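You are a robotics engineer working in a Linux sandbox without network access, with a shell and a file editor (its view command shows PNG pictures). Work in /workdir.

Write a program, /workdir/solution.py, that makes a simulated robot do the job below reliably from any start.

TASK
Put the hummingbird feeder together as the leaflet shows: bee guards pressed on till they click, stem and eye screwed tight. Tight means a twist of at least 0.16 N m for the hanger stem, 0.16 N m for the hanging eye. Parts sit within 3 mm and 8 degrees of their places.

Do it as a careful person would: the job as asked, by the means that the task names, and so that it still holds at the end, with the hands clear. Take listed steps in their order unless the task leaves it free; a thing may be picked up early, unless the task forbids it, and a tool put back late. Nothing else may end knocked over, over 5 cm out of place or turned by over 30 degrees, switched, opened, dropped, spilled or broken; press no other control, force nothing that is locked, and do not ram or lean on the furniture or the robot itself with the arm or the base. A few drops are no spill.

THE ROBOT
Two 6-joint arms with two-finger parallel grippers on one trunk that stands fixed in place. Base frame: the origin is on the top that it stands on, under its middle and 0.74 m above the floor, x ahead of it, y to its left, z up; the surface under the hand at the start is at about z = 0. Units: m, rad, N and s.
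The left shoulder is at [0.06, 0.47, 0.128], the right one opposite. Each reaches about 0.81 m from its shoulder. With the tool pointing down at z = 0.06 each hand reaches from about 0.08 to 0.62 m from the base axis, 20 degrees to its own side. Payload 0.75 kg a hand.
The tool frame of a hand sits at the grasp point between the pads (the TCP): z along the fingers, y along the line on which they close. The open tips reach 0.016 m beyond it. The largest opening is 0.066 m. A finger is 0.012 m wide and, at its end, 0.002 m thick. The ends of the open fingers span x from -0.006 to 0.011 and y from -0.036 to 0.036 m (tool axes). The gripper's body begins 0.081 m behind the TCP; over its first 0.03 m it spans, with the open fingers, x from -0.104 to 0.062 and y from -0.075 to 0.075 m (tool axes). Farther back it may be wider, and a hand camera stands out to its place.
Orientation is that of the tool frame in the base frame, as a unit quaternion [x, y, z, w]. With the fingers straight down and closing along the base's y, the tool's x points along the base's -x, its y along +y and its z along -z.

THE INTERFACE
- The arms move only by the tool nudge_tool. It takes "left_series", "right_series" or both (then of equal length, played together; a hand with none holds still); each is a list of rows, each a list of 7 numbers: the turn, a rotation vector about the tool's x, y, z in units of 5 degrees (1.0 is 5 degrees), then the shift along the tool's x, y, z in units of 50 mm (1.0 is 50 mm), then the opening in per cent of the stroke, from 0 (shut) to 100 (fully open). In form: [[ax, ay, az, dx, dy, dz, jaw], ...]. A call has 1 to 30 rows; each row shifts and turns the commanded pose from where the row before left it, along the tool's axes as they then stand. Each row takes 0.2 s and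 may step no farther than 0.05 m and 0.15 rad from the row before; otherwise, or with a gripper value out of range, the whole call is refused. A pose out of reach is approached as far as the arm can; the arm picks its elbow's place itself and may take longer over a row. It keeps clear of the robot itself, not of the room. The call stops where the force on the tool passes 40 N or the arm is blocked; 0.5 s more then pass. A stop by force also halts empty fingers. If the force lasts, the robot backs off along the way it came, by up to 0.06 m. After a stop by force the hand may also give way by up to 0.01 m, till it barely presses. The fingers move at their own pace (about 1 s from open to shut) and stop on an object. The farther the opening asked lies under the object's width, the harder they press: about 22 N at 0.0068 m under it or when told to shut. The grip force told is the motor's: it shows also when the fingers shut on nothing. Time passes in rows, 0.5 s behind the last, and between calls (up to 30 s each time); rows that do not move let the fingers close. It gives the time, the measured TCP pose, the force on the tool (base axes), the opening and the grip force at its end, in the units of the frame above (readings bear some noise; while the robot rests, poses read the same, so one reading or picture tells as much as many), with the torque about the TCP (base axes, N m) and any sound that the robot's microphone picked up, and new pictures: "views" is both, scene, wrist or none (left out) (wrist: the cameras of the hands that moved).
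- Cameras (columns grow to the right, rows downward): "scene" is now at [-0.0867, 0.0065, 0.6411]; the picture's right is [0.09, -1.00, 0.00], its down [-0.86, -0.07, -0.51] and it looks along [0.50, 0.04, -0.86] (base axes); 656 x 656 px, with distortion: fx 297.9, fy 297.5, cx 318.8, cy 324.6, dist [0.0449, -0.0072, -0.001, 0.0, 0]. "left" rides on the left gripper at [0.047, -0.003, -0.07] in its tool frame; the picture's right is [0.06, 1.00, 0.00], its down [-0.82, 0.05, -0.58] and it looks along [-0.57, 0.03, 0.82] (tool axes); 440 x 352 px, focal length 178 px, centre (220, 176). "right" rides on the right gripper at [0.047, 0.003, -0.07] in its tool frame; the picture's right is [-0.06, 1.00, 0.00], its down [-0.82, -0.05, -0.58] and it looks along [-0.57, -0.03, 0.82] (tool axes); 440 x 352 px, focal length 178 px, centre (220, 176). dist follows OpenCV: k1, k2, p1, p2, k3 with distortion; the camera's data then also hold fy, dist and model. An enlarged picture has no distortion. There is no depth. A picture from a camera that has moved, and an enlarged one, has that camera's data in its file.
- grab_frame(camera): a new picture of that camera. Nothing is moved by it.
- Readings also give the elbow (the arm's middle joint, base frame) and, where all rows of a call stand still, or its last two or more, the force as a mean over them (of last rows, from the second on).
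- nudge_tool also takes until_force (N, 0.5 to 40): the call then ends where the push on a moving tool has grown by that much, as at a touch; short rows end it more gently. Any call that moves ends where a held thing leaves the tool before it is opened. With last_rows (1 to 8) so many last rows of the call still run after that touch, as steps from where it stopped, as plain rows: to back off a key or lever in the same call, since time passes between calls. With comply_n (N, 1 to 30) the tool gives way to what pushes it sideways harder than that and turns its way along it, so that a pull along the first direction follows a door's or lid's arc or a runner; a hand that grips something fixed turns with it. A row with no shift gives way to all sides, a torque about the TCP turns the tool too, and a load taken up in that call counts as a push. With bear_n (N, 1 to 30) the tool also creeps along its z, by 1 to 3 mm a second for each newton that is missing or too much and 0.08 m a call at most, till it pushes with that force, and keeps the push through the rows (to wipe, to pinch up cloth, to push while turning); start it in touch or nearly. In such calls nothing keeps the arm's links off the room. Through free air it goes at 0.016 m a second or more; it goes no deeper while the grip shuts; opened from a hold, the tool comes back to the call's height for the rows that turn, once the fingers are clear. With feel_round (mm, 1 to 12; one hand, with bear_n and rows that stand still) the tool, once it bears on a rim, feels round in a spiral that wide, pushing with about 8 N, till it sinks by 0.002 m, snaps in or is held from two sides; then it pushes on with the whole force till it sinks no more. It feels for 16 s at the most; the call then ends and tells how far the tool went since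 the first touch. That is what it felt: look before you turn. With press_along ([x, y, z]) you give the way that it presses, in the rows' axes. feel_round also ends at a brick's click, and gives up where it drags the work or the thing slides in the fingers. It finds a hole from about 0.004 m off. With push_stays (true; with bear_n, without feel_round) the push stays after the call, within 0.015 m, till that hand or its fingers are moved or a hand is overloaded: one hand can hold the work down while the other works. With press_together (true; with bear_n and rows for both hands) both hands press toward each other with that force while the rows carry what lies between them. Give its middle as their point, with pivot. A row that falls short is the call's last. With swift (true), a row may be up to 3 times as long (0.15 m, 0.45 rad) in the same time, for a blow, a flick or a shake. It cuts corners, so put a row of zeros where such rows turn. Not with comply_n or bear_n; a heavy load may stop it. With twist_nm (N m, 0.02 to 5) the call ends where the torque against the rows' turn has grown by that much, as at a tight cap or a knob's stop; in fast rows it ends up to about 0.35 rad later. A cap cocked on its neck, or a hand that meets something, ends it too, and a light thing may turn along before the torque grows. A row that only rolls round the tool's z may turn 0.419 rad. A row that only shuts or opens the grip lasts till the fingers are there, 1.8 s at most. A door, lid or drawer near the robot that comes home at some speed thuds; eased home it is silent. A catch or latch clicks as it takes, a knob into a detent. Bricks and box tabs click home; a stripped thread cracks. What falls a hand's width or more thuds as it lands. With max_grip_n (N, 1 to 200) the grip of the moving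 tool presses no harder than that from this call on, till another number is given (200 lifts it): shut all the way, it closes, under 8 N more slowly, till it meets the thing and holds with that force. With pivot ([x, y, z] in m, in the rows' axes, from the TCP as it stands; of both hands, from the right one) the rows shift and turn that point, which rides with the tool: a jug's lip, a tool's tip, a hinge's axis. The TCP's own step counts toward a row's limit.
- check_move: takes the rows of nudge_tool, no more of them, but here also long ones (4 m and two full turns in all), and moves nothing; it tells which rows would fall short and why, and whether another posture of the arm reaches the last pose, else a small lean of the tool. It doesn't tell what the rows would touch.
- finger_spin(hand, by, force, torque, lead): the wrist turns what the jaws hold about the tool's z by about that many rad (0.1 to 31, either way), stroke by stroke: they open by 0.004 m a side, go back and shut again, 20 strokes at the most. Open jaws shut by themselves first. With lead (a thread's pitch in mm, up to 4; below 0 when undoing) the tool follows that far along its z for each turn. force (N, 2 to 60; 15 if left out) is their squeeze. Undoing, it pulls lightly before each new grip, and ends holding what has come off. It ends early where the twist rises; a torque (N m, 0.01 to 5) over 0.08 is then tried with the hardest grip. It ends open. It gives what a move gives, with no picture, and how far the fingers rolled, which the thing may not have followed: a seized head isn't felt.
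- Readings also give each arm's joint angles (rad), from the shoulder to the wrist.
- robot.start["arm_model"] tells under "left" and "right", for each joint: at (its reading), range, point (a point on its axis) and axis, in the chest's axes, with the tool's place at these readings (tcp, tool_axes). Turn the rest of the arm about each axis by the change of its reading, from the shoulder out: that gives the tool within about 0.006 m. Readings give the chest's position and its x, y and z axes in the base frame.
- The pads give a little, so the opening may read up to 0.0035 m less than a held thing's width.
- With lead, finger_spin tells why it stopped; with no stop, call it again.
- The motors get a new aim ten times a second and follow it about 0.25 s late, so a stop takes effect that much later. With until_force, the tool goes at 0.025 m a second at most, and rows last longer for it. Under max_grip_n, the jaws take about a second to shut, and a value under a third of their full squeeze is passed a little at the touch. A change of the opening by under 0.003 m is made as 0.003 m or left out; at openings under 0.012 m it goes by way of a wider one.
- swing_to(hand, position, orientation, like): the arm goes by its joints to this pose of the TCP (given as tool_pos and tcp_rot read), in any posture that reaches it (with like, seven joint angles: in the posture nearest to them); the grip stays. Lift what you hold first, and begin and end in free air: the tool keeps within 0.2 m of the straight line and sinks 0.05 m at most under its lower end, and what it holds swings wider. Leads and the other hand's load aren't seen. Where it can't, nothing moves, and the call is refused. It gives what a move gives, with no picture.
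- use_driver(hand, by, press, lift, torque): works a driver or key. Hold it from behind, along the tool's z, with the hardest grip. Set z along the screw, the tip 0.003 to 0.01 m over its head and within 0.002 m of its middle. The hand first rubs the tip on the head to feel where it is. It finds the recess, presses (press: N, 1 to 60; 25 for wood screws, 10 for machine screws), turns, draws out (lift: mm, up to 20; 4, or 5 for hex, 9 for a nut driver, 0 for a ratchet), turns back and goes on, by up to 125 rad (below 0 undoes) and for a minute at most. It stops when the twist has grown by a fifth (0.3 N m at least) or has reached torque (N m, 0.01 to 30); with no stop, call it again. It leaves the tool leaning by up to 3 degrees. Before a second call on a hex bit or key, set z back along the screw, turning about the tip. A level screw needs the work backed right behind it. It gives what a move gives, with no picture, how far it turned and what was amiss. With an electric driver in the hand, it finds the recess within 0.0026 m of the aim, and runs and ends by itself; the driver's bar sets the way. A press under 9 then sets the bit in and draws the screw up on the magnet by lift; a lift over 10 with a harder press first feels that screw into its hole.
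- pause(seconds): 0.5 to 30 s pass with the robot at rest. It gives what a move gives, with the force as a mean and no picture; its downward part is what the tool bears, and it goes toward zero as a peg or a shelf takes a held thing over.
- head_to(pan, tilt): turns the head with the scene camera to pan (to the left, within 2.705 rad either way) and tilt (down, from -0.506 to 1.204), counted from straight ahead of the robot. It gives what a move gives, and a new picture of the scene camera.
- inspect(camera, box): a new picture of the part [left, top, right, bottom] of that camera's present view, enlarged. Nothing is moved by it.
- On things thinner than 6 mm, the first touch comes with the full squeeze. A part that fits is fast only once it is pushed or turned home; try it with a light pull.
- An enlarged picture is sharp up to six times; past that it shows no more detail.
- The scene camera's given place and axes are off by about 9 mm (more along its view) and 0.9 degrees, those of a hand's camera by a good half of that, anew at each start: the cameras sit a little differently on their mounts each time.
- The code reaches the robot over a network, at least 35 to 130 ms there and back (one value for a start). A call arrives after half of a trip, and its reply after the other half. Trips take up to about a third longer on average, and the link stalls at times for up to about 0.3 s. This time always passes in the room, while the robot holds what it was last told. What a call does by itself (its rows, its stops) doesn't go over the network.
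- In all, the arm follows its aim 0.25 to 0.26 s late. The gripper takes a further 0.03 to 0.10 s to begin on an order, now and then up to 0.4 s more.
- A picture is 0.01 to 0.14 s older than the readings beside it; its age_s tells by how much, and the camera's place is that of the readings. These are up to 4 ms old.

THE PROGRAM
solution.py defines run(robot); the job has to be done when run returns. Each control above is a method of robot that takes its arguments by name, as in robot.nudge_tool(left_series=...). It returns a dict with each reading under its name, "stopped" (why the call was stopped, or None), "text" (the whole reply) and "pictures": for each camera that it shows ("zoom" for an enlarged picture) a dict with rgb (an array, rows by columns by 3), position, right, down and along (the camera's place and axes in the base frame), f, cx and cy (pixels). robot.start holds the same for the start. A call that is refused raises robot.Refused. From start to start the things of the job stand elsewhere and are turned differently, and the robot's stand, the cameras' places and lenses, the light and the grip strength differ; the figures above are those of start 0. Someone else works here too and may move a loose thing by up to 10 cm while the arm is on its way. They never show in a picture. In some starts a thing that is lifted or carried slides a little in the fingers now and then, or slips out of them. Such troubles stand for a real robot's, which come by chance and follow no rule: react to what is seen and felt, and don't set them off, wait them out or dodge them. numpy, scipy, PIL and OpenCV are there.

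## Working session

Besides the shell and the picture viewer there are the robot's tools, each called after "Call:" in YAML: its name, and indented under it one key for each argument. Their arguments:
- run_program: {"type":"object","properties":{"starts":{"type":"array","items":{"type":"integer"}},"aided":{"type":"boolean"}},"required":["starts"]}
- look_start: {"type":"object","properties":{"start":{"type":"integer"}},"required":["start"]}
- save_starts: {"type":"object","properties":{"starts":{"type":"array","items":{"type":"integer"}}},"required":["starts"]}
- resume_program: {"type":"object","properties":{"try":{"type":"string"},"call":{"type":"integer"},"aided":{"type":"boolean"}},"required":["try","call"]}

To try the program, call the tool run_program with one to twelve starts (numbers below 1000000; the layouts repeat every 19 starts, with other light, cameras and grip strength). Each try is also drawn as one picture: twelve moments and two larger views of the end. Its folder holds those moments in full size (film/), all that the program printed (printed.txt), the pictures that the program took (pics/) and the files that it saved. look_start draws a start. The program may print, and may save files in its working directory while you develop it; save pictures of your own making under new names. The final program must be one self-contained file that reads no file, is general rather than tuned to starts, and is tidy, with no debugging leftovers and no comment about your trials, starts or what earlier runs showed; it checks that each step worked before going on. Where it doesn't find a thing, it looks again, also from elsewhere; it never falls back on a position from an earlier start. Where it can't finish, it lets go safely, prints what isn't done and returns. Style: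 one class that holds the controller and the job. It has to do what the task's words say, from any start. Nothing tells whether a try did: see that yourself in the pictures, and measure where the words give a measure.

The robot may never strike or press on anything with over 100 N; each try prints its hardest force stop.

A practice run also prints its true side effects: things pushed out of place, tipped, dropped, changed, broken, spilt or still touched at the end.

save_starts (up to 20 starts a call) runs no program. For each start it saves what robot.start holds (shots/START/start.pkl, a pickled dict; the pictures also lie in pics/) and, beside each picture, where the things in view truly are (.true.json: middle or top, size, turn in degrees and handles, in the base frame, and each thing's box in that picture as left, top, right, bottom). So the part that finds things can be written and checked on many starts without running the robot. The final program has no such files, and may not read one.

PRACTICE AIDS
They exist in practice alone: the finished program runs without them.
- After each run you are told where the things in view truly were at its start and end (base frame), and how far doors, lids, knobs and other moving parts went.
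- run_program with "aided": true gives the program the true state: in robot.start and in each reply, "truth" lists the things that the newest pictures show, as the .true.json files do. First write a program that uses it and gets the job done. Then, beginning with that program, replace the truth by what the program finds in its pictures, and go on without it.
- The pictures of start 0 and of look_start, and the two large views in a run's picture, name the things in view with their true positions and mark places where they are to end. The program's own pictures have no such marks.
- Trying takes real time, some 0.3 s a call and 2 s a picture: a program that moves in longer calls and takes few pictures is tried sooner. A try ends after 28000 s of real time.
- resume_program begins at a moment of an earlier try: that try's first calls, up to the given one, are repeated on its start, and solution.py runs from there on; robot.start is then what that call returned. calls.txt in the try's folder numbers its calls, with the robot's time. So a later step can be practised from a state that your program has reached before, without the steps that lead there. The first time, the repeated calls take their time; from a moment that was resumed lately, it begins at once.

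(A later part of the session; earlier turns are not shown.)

```bash
cd /workdir && ls && wc -l src/*.py dev.py && cat src/a_geometry.py
```

```text
__pycache__
ba.pkl
ba.py
dev.py
dev0.py
feeder.py
fing.py
kc.py
kin.py
kreg.py
lagview.py
lagview2.py
mk.sh
mont.py
pics
runs
shots
solution.py
src
start0
t1.py
v
vis.py
  275 src/a_geometry.py
  225 src/b_vision.py
  532 src/c_class.py
  118 src/d_job.py
  103 src/e_fit.py
   47 src/f_steps.py
  125 dev.py
 1425 total
"""Puts the hummingbird feeder together as its leaflet shows.

The parts are found by their colour and outline.  One Kalman filter holds the poses of all parts
and the errors of the cameras and arms, and every picture refines it.  Grasps and paths are planned
on a height map of the table, and each step is checked by sight and feel before the next begins.
"""
from types import SimpleNamespace as Record

import cv2
import numpy as np
from scipy.spatial.transform import Rotation

MM = 0.001
DEG = np.pi / 180
X, Y, Z = 0, 1, 2


# ---------------------------------------------------------------- rigid motions (4 x 4, stackable)

def shift(offset):
    offset = np.asarray(offset, float)
    T = np.tile(np.eye(4), offset.shape[:-1] + (1, 1))
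    T[..., :3, 3] = offset
    return T


def rise(height):
    return shift([0, 0, height])


def turn(axis, angle):
    angle = np.asarray(angle, float)
    T = np.tile(np.eye(4), angle.shape + (1, 1))
    a, b = (axis + 1) % 3, (axis + 2) % 3
    T[..., a, a] = T[..., b, b] = np.cos(angle)
    T[..., b, a], T[..., a, b] = np.sin(angle), -np.sin(angle)
    return T


def inverse(T):
    return np.linalg.inv(T)


def step(twist):
    """The motion of a shift (first three numbers) and a rotation vector (last three)."""
    T = shift(twist[:3])
    T[:3, :3] = Rotation.from_rotvec(twist[3:]).as_matrix()
    return T


def gap(A, B):
    """The twist that leads from A to B, in A's axes."""
    D = inverse(A) @ B
    return np.concatenate([D[..., :3, 3], Rotation.from_matrix(D[..., :3, :3]).as_rotvec()], -1)


def adjoint(T):
    R = T[:3, :3]
    return np.block([[R, np.cross(T[:3, 3], R.T).T], [np.zeros((3, 3)), R]])


def carry(T, points):
    return points @ np.swapaxes(T[..., :3, :3], -1, -2) + T[..., None, :3, 3]


def spread(T, sigma):
    """The covariance, in T's axes, of errors that are given along the base axes."""
    A = np.kron(np.eye(2), T[:3, :3].T)
    return A @ np.diag(np.square(sigma)) @ A.T


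def heading(vector):
    return np.arctan2(vector[..., 1], vector[..., 0])


def lean(T):
    """The angle between a frame's z axis and the vertical."""
    return np.arccos(np.clip(T[..., 2, 2], -1, 1))


def apart(a, b):
    """The distance of two places, seen from above."""
    return np.linalg.norm(np.asarray(a)[..., :2] - np.asarray(b)[..., :2], axis=-1)


def wrap(angle, period=2 * np.pi):
    return (angle + period / 2) % period - period / 2


# ---------------------------------------------------------------- the arms

SHOULDERS = {"left": (0.06, 0.47, 0.128), "right": (0.06, -0.47, 0.128)}
UPPER_ARM, FOREARM, HAND = (0.06, 0, 0.3), 0.3, 0.1998
JOINT_AXES = (Z, Y, Y, X, Y, X)
JOINT_LOW = np.array([-1.1, -1.7, 0.55, -2.6, 0.25, -2.9])  # of the right arm; the left one mirrors it
JOINT_HIGH = np.array([1.315, 1.12, 2.95, 2.6, 2.08, 2.9])
# How far each joint stays behind its aim, in rad: a fixed part, and one for each metre of stretch.
SAG = np.array([[0, 9, -9, 0, 0, 0], [0, -64, 0, 0, 0, 0]]) * 0.001
FRICTION = np.array([[6, 0, 6, 3.5, 3, 5], [0, 24, 0, 0, 0, 0]]) * 0.001
STIFFNESS = 200.0  # of shoulder and elbow, N m per rad
DOWN = turn(Y, np.pi)
STROKE = 66 * MM
PAD_X, TIP_Z = 3 * MM, 16 * MM  # the middle of the fingertips, in the tool frame


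def links(side, q):
    """The frames of the six joints and of the tool."""
    offsets = (shift(SHOULDERS[side]), np.eye(4), shift(UPPER_ARM) @ turn(Y, -np.pi / 2),
               shift([FOREARM, 0, 0]), np.eye(4), np.eye(4))
    frames, T = [], np.eye(4)
    for j, (offset, axis) in enumerate(zip(offsets, JOINT_AXES)):
        T = T @ offset @ turn(axis, q[..., j])
        frames.append(T)
    return frames + [T @ turn(Y, np.pi / 2) @ rise(HAND)]


def forward(side, q):
    return links(side, q)[-1]


def backward(side, T):
    """The joint angles for a tool pose, elbow up."""
    wrist = T[..., :3, 3] - HAND * T[..., :3, 2] - SHOULDERS[side]
    upper, crook = np.hypot(UPPER_ARM[0], UPPER_ARM[2]), np.arctan2(UPPER_ARM[0], UPPER_ARM[2])
    span = (wrist ** 2).sum(-1) - upper ** 2 - FOREARM ** 2
    bend = np.arccos(np.clip(span / (2 * upper * FOREARM), -1, 1))
    swing = heading(wrist)
    pitch = (np.arctan2(np.hypot(wrist[..., 0], wrist[..., 1]), wrist[..., 2]) - crook
             - np.arctan2(FOREARM * np.sin(bend), upper + FOREARM * np.cos(bend)))
    M = turn(Y, np.pi / 2 - pitch - bend - crook) @ turn(Z, -swing) @ T @ turn(Y, -np.pi / 2)
    return np.stack([swing, pitch, bend + crook, np.arctan2(M[..., 1, 0], -M[..., 2, 0]),
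                     np.arccos(np.clip(M[..., 0, 0], -1, 1)),
                     np.arctan2(M[..., 0, 1], M[..., 0, 2])], -1)


def reachable(side, q):
    q = q * [-1 if side == "left" else 1, 1, 1, 1, 1, 1]
    return ((q > JOINT_LOW) & (q < JOINT_HIGH)).all(-1)


def levers(side, q):
    """How a turn of each joint moves the TCP, one joint a row."""
    *frames, tool = links(side, q)
    return np.array([np.cross(T[:3, axis], (tool - T)[:3, 3]) for T, axis in zip(frames, JOINT_AXES)])


def box_faces(low, high, pitch):
    """Points on the faces of a box given in mm."""
    axes = [np.linspace(a, b, int((b - a) / pitch) + 2) for a, b in zip(low, high)]
    points = np.stack(np.meshgrid(*axes), -1).reshape(-1, 3)
    return points[((points == low) | (points == high)).any(1)] * MM


GRIPPER_PIECES = [box_faces((-104, -75, -125), (62, 75, -81), 18),
                  box_faces((30, -20, -81), (62, 20, -60), 18),
                  box_faces((-45, -45, -235), (45, 45, -125), 30)]
GRIPPER_BODY = np.concatenate(GRIPPER_PIECES)
FOREARM_BODY = box_faces((0, -35, -35), (300, 35, 35), 35)
FINGER_SECTIONS = np.array([  # z, least x, greatest x, inner y, outer y
    [16, -2, 8, 0, 2], [-20, -14.5, 15, 3.5, 18.5], [-45, -20, 23, 5, 42], [-81, -22, 24, 0, 42]])


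def fingers(width):
    """The cross sections of both fingers: [finger, section, point, xyz]."""
    depth = np.r_[0, 0.15, 0.3, 0.45, 0.6, 0.8, 1, 1.3, 1.6, 2, 2.5, 3]
    z, x0, x1, y0, y1 = (np.interp(depth, range(4), column) * MM for column in FINGER_SECTIONS.T)
    one = np.stack([np.c_[x0 + (x1 - x0) * a, y + width / 2, z]
                    for a in np.linspace(0, 1, 5) for y in (y0, y1)], 1)
    return np.stack([one, one * [1, -1, 1]])


# ---------------------------------------------------------------- the parts (sizes in mm)

def turned(profile, at=(0, 0), sides=32):
    """The corners of a convex piece with these (radius, height) pairs."""
    a = np.arange(sides) * 2 * np.pi / sides
    return np.concatenate([np.c_[at[0] + r * np.cos(a), at[1] + r * np.sin(a), np.full(sides, z)]
                           for r, z in profile])


def around(piece, count, phase=0):
    return list(carry(turn(Z, phase + np.arange(count) * 2 * np.pi / count), piece))


def hoop(radius, tube, count):
    section = turned([(tube, 0)], (radius, 0), 12)[:, [0, 2, 1]]
    return around(np.r_[section, carry(turn(Z, 2 * np.pi / count), section)], count)


def solid(colour, sharp, rough=()):
    """A shape of convex pieces.  The outline of the rough ones is trusted less."""
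    pieces = list(sharp) + list(rough)
    ends = np.cumsum([0] + [len(piece) for piece in pieces])
    points = np.concatenate(pieces) * MM
    low, high = points.min(0), points.max(0)
    return Record(colour=colour, points=points, pieces=[slice(*e) for e in zip(ends, ends[1:])],
                  trust=np.where(np.arange(len(points)) < ends[len(sharp)], 1, 0.15),
                  middle=(low + high) / 2, radius=(high - low).max() / 2, top=high[2])


PEG_CIRCLE = 57.8
STUD = turned([(2.85, 29), (2.85, 62.2), (1.9, 63.2)], sides=16)
POST = turned([(9.84, 3.6), (9.84, 28.8)])
BOWL = turned([(62, 0), (78.6, 20), (78.9, 29.1)], sides=60)
SHAPES = {
    "dish": solid("warm", [POST, STUD]),
    "bowl": solid("white", [BOWL]),
    "stud": solid("gold", [turned([(2.85, 51), (2.85, 62.2), (1.9, 63.2)], sides=16)]),
    "cover": solid(
        "red",
        [turned([(82.8, 0), (82.8, 3.4)], sides=90), turned([(19, 0), (19, 21)])]
        + around(box_faces((80, -2.93, 0), (100.6, 2.93, 3.2), 30) / MM, 5, 36 * DEG),
        around(turned([(3.9, 0), (3.9, 25), (2.5, 28)], (PEG_CIRCLE, 0), 12), 5)
        + [piece + [0, 0, 2.5] for piece in hoop(100.64, 2.85, 40)]),
    "flower": solid(
        "white",
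        [turned([(8.5, 0), (8.5, 14.5)]), turned([(12, 9.3), (12, 14.5)])]
        + around(np.r_[turned([(9.84, 9.3), (9.84, 14.5)], (8.58, 0)),
                       turned([(6.5, 6)], (6, 0))], 5)),
    "guard": solid("gold", [turned([(8.04, 0), (8.04, 9.75), (5.63, 14.7), (1, 16)])]),
    "moat": solid("red", [turned([(25.9, 0), (25.9, 20.9)], sides=60), turned([(6.5, 1), (6.5, 24)])]),
    "stem": solid("gold", [turned([(12.41, 0), (12.41, 15.7)]), turned([(6.07, 1), (6.07, 54)]),
                           turned([(8.7, 50), (8.7, 54)]),
                           turned([(2.83, 50), (2.83, 86.9), (1.9, 87.9)], sides=16)]),
    "eye": solid("gold", [turned([(10.65, 0), (10.65, 13.3)]), turned([(7.8, 1), (7.8, 17.6)])]
                 + [piece[:, [0, 2, 1]] + [0, 0, 32.68] for piece in hoop(14.37, 2.91, 24)]),
}


def kind_of_part(count, weight, period, grips, leans, base=None, seat=None, entry=0, hover=0, threaded=False):
    """weight: in N.  period: the turn about its axis after which a part looks the same (0: round).
    grips: (height on the axis, distance from the fingertips, width) when it stands, and when it lies.
    leans: the angles from upright at which it can rest.  base, seat: where it belongs.
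    entry: how far above the seat it meets its peg or rod.  hover: how far above that it is aimed."""
    return Record(**locals())


KINDS = {
    "dish": kind_of_part(1, 2.5, 0, [(19, 11, 19.7)], [0]),
    "cover": kind_of_part(1, 1.2, 72, [(14, 7, 38)], [0], "dish", (0, 0, 29), 34.2, 16),
    "flower": kind_of_part(5, 0, 72, [(11.5, 9, 35.5)] * 2, [0], "cover", (PEG_CIRCLE, 0, 3.4), 24.6, 17),
    "guard": kind_of_part(5, 0, 0, [(7, 3.5, 16), (6, 6, 16)], [0, 90], "cover", (PEG_CIRCLE, 0, 17.9), 10.1, 17),
    "stem": kind_of_part(1, 0.8, 0, [(9, 5.5, 24.8), (33, 7, 12.1)], [0, 96], "dish", (0, 0, 50), 13.2, 35, True),
    "moat": kind_of_part(1, 0.2, 0, [(13, 8, 51.8), (11, 8, 51.8)], [0], "stem", (0, 0, 54), 33.9, 17),
    "eye": kind_of_part(1, 0.3, 180, [(8, 4.5, 21.3), (32.7, 4, 34.5)], [0, 104], "stem", (0, 0, 78), 9.9, 35, True),
}


def resting(kind, place, yaw, tilt=0.0):
    """The pose of a part that rests with its middle over a place, its axis leaning toward yaw."""
    T = turn(Z, yaw) @ turn(Y, tilt) @ turn(Z, np.pi / 2 if tilt else 0)
    shape = SHAPES[kind]
    lowest = carry(T, shape.points)[..., 2].min(-1) if tilt else 0
    middle = carry(T, shape.middle[None])[..., 0, :]
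    middle[..., 2] = lowest
    return shift(place - middle) @ T


def grasps(kind, T, tilts):
    """The tool poses that grip a part at T with level fingers, and the width that they grip."""
    lies = bool(lean(T) > 0.3)
    height, depth, width = np.array(KINDS[kind].grips[lies]) * MM
    if lies:
        yaws = heading(T[:3, 2]) + np.array([0, np.pi])
    else:
        first, pitch = {"flower": (18, 36), "eye": (0, 180)}.get(kind, (0, 15))
        yaws = heading(T[:3, 0]) + np.arange(first, 360, pitch) * DEG
    yaw, tilt = (grid.ravel() for grid in np.meshgrid(yaws, np.array(tilts) * DEG))
    across = 0 if kind in ("stem", "eye") and not lies else -PAD_X  # a screw goes on the wrist's axis
    poses = (shift((T @ rise(height))[:3, 3]) @ turn(Z, yaw) @ DOWN @ turn(Y, tilt)
             @ shift([across, 0, depth - TIP_Z]))
    tips = carry(poses, fingers(width)[:, 0].reshape(-1, 3))[..., 2].min(-1)
    floor = carry(T, SHAPES[kind].points)[:, 2].min() + 1.5 * MM
    poses[:, 2, 3] += np.maximum(floor - tips, 0)
    return poses, width
```

```bash
cd /workdir && cat src/b_vision.py
```

```text
# ---------------------------------------------------------------- pictures

def view_of(picture, camera):
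    """A picture without distortion, taken by this camera."""
    image, f = picture["rgb"], picture["f"]
    centre = np.array([picture["cx"], picture["cy"]]) - 0.5
    if picture.get("dist") is not None:
        lens = np.array([[f, 0, centre[0]], [0, picture["fy"], centre[1]], [0, 0, 1]])
        plain = np.array([[f, 0, centre[0]], [0, f, centre[1]], [0, 0, 1]])
        image = cv2.undistort(image, lens, np.array(picture["dist"], float), None, plain)
    return Record(image=cv2.GaussianBlur(image.astype(np.float32), (0, 0), 0.7), f=f, centre=centre,
                  size=np.array(image.shape[1::-1]), camera=camera, colours={})


def camera_pose(picture):
    T = shift(picture["position"])
    axes = np.c_[picture["right"], picture["down"], picture["along"]]
    T[:3, :3] = Rotation.from_matrix(axes).as_matrix()
    return T


def project(view, points):
    return points[..., :2] / np.maximum(points[..., 2:], 5 * MM) * view.f + view.centre


def cast(view, T, pixels, height):
    """Where the rays through these pixels of a camera at T meet a level plane."""
    flat = (pixels - view.centre) / view.f
    rays = np.concatenate([flat, np.ones_like(flat[..., :1])], -1) @ T[:3, :3].T
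    return T[:3, 3] + rays * (height - T[2, 3]) / np.minimum(rays[..., 2:], -0.01)


def sample(view, pixels):
    return cv2.remap(view.image, pixels.astype(np.float32), None, cv2.INTER_CUBIC,
                     borderMode=cv2.BORDER_REPLICATE)


def likeness(rgb, colour):
    """From 0 to 1, how well pixels fit a part's colour."""
    if colour == "warm":
        return np.maximum(likeness(rgb, "red"), likeness(rgb, "gold"))
    r, g, b = rgb[..., 0], rgb[..., 1], rgb[..., 2]
    top = np.maximum(np.maximum(r, g), np.maximum(b, 0)) + 10
    if colour == "red":
        score = np.minimum((r - np.maximum(g, b)) / top - 0.25, 0.25 - (g - b) / top) / 0.06
    elif colour == "gold":
        score = np.minimum((np.minimum(r, g) - b) / top - 0.14, 0.45 - (r - g) / top) / 0.04
    else:
        score = np.minimum((np.minimum(np.minimum(r, g), b) / top - 0.8) / 0.03, (top - 120) / 15)
    return 1 / (1 + np.exp(-np.clip(score, -20, 20)))


def colour_map(view, colour):
    if colour not in view.colours:
        view.colours[colour] = likeness(view.image, colour)
    return view.colours[colour]


def paint(image, corners, value=1):
    """Fills the convex hull of some pixel places."""
    hull = cv2.convexHull(np.round(np.clip(corners, -4000, 4000) * 8).astype(np.int32))
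    cv2.fillConvexPoly(image, hull, value, shift=3)


def silhouette(view, shape, T, mask):
    """Adds a shape at T (camera frame) to a mask."""
    points = carry(T, shape.points)
    pixels = project(view, points)
    for piece in shape.pieces:
        if points[piece, 2].min() > 5 * MM:
            paint(mask, pixels[piece])
    return mask


def grown(mask, radius):
    return cv2.dilate(mask, cv2.getStructuringElement(cv2.MORPH_ELLIPSE, (2 * radius + 1,) * 2))


def outline(view, shape, T, hidden):
    """The visible outline of a shape: its points on the shape, pixels, normals and weights."""
    points = carry(T, shape.points)
    pixels = project(view, points).astype(np.float32)
    own = np.zeros(2 * view.size[::-1], np.uint8)
    a, b = [np.zeros(0, int)], [np.zeros(0, int)]
    for piece in shape.pieces:
        if points[piece, 2].min() > 10 * MM:
            hull = cv2.convexHull(pixels[piece], returnPoints=False)[:, 0] + piece.start
            paint(own, pixels[hull] * 2 + 0.5)
            a.append(hull)
            b.append(np.roll(hull, -1))
    a, b = np.concatenate(a), np.concatenate(b)
    run = pixels[b] - pixels[a]
    length = np.linalg.norm(run, axis=1) + 1e-9
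    begins = np.r_[0, np.cumsum(length)]
    along = np.arange(0, begins[-1], 2.0)
    k = np.searchsorted(begins, along, "right") - 1
    a, b, share = a[k], b[k], ((along - begins[k]) / length[k])[:, None]
    at = pixels[a] + run[k] * share
    normal = run[k][:, ::-1] * [1, -1] / length[k, None]
    keep = ((at > 4) & (at < view.size - 5)).all(1)
    for distance in (1.2, 3):
        u, v = np.clip(np.round((at + normal * distance) * 2 + 0.5), 0, 2 * view.size - 1).astype(int).T
        keep &= (own[v, u] == 0) & (hidden[v // 2, u // 2] == 0)
    share = share * points[a, 2:] / (share * points[a, 2:] + (1 - share) * points[b, 2:])
    on_shape = shape.points[a] * (1 - share) + shape.points[b] * share
    return on_shape[keep], at[keep], normal[keep], shape.trust[a][keep]


def find_edges(view, at, normal, colour, reach):
    """How far along each normal the part's colour ends, and where such an edge was found."""
    offsets = np.arange(-reach - 3, reach + 3.01, 0.5)
    rgb = sample(view, at[:, None] + normal[:, None] * offsets[:, None])
    slope = np.linalg.norm(rgb[:, 7:-5] - rgb[:, 5:-7], axis=2)
    like = likeness(rgb, colour)
    inside = np.maximum(like[:, 2:-10], like[:, :-12])
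    outside = np.minimum(like[:, 10:-2], like[:, 12:])
    score = slope * inside * (1 - outside) * np.exp(-0.5 * (offsets[6:-6] / reach) ** 2)
    score = score[:, 1:-1] * (slope[:, 1:-1] >= np.maximum(slope[:, :-2], slope[:, 2:]))
    i, k = np.arange(len(at)), score.argmax(1)
    before, peak, after = slope[i, k], slope[i, k + 1], slope[i, k + 2]
    fine = 0.25 * (before - after) / np.minimum(before - 2 * peak + after, -1e-6)
    return offsets[k + 7] + fine, score[i, k] > 4


def fit_outline(view, shape, start, expected, doubt, hidden):
    """Fits a shape's outline to a picture.  Gives the pose (camera frame), the share of the outline
    that was found, and the information matrix and vector about the twist from the expected pose."""
    scale = view.f / carry(start, shape.middle[None])[0, 2]
    prior = np.zeros((7, 7))
    prior[:6, :6] = np.linalg.inv(doubt)
    prior[6, 6] = 1 / (0.2 + 0.04 * MM * scale) ** 2  # a seventh unknown: edges that all lie too far out
    T, swell = start, 0.0
    for reach in (3 + MM * scale, 2.5 + 0.4 * MM * scale, 3, 2):
        on_shape, at, normal, trust = outline(view, shape, T, hidden)
        total = len(at)
        if total < 10:
            return None
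        offset, found = find_edges(view, at, normal, shape.colour, reach)
        on_shape, normal, trust = on_shape[found], normal[found], trust[found]
        edge = at[found] + normal * offset[found, None]
        for _ in range(3):
            points = carry(T, on_shape)
            error = ((project(view, points) - edge) * normal).sum(1) + swell
            slope = np.c_[normal, -(normal * points[:, :2]).sum(1) / points[:, 2]]
            slope = (slope * view.f / points[:, 2:]) @ T[:3, :3]
            J = np.c_[slope, np.cross(on_shape, slope), np.ones(len(error))]
            weight = 1.3 * trust / (1 + (error / (0.4 * reach)) ** 2) ** 2
            H, now = J.T @ (J * weight[:, None]), np.r_[gap(expected, T), swell]
            pull = H @ now - J.T @ (weight * error)
            change = np.linalg.solve(H + prior, pull) - now
            T, swell = T @ step(change[:6]), swell + change[6]
    link = H[:6, 6] / (H[6, 6] + prior[6, 6])
    return Record(T=T, total=total, share=(abs(error) < 0.8 + 0.15 * MM * scale).sum() / total,
                  H=H[:6, :6] - np.outer(link, H[6, :6]), pull=pull[:6] - link * pull[6])


def match_silhouette(view, shape, poses, window, hidden):
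    """The best score and pose among these poses (camera frame), shifted by up to window pixels."""
    evidence = np.where(hidden, 0, 2 * colour_map(view, shape.colour) - 1).astype(np.float32)
    square = np.ones((7, 7), np.uint8)
    best = -1.0, poses[0]
    for T in poses:
        pixels = project(view, carry(T, shape.points))
        low, high = np.maximum(pixels.min(0), 0), np.minimum(pixels.max(0), view.size)
        if (high - low).min() < 3:
            continue
        cell = max(1, (high - low).max() / (160 if shape.radius > 0.06 else 56))
        corner, margin = low - 4 * cell, int(np.ceil(window / cell))
        size = np.ceil((high - low) / cell + 8).astype(int)
        mask = np.zeros(size[::-1], np.uint8)
        for piece in shape.pieces:
            paint(mask, (pixels[piece] - corner) / cell)
        inner, outer = mask - 0.8 * cv2.erode(mask, square), cv2.dilate(mask, square) - mask
        template = (inner / max(inner.sum(), 1) - outer / max(outer.sum(), 1)) / 2
        area = cv2.warpAffine(evidence, np.c_[np.eye(2) * cell, corner - margin * cell],
                              tuple(size + 2 * margin), flags=cv2.INTER_LINEAR | cv2.WARP_INVERSE_MAP)
        _, score, _, at = cv2.minMaxLoc(cv2.matchTemplate(area, template.astype(np.float32), cv2.TM_CCORR))
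        if score > best[0]:
            depth = carry(T, shape.middle[None])[0, 2]
            best = score, shift(np.r_[(np.array(at) - margin) * cell * depth / view.f, 0]) @ T
    return best


# ---------------------------------------------------------------- the map of the table

CELL = 2.5 * MM
MAP_CORNER = np.array([-0.3, -0.9])
MAP_PLACES = np.stack(np.meshgrid(MAP_CORNER[0] + CELL * np.arange(480),
                                  MAP_CORNER[1] + CELL * np.arange(720)), -1)


def look_up(chart, points):
    cells = ((points[..., :2] - MAP_CORNER) / CELL + 0.5).astype(int)
    return chart[np.clip(cells[..., 1], 0, chart.shape[0] - 1), np.clip(cells[..., 0], 0, chart.shape[1] - 1)]


def robot_heights():
    """The camera's pole and the bases of the arms."""
    heights = np.zeros(MAP_PLACES.shape[:2], np.float32)
    for radius, height in ((0.054, 0.015), (0.04, 0.05), (0.024, 1.0)):
        heights[apart(MAP_PLACES, (0, 0)) < radius] = height
    for shoulder in SHOULDERS.values():
        offset = MAP_PLACES - shoulder[:2]
        heights[(offset[..., 0] < 0) & (abs(offset[..., 1]) < 0.06)] = 0.09
        for radius, height in ((0.108, 0.025), (0.075, 0.08), (0.06, 0.19)):
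            heights = np.maximum(heights, np.float32(height) * (apart(MAP_PLACES, shoulder) < radius))
    return heights


def backdrop_heights(view, T):
    """The leaflet, which leans back, and whatever else ends the free table at its far side."""
    places = np.concatenate([MAP_PLACES, np.zeros_like(MAP_PLACES[..., :1])], -1)
    rgb = sample(view, project(view, carry(inverse(T), places)))
    hue = rgb / (rgb.sum(-1, keepdims=True) + 1)
    x, y = MAP_PLACES[..., 0], MAP_PLACES[..., 1]
    table = np.median(hue[(x > 0.08) & (x < 0.4) & (abs(y) < 0.35)], 0) - 1 / 3
    other = ((hue - 1 / 3) @ table < 0.4 * table @ table) & (x > 0.3) & (abs(y) < 0.62)
    other = cv2.morphologyEx(other.astype(np.uint8), cv2.MORPH_OPEN, np.ones((9, 9), np.uint8))
    other[:, -1] = 1
    labels = cv2.connectedComponents(other)[1]
    front = x[0, (labels == labels[0, -1]).argmax(1)].astype(np.float32)
    front = cv2.erode(front[:, None], np.ones((13, 1), np.uint8))
    return np.where(x > front, np.minimum(0.02 + 4.5 * (x - front), 0.3), 0).astype(np.float32)
```

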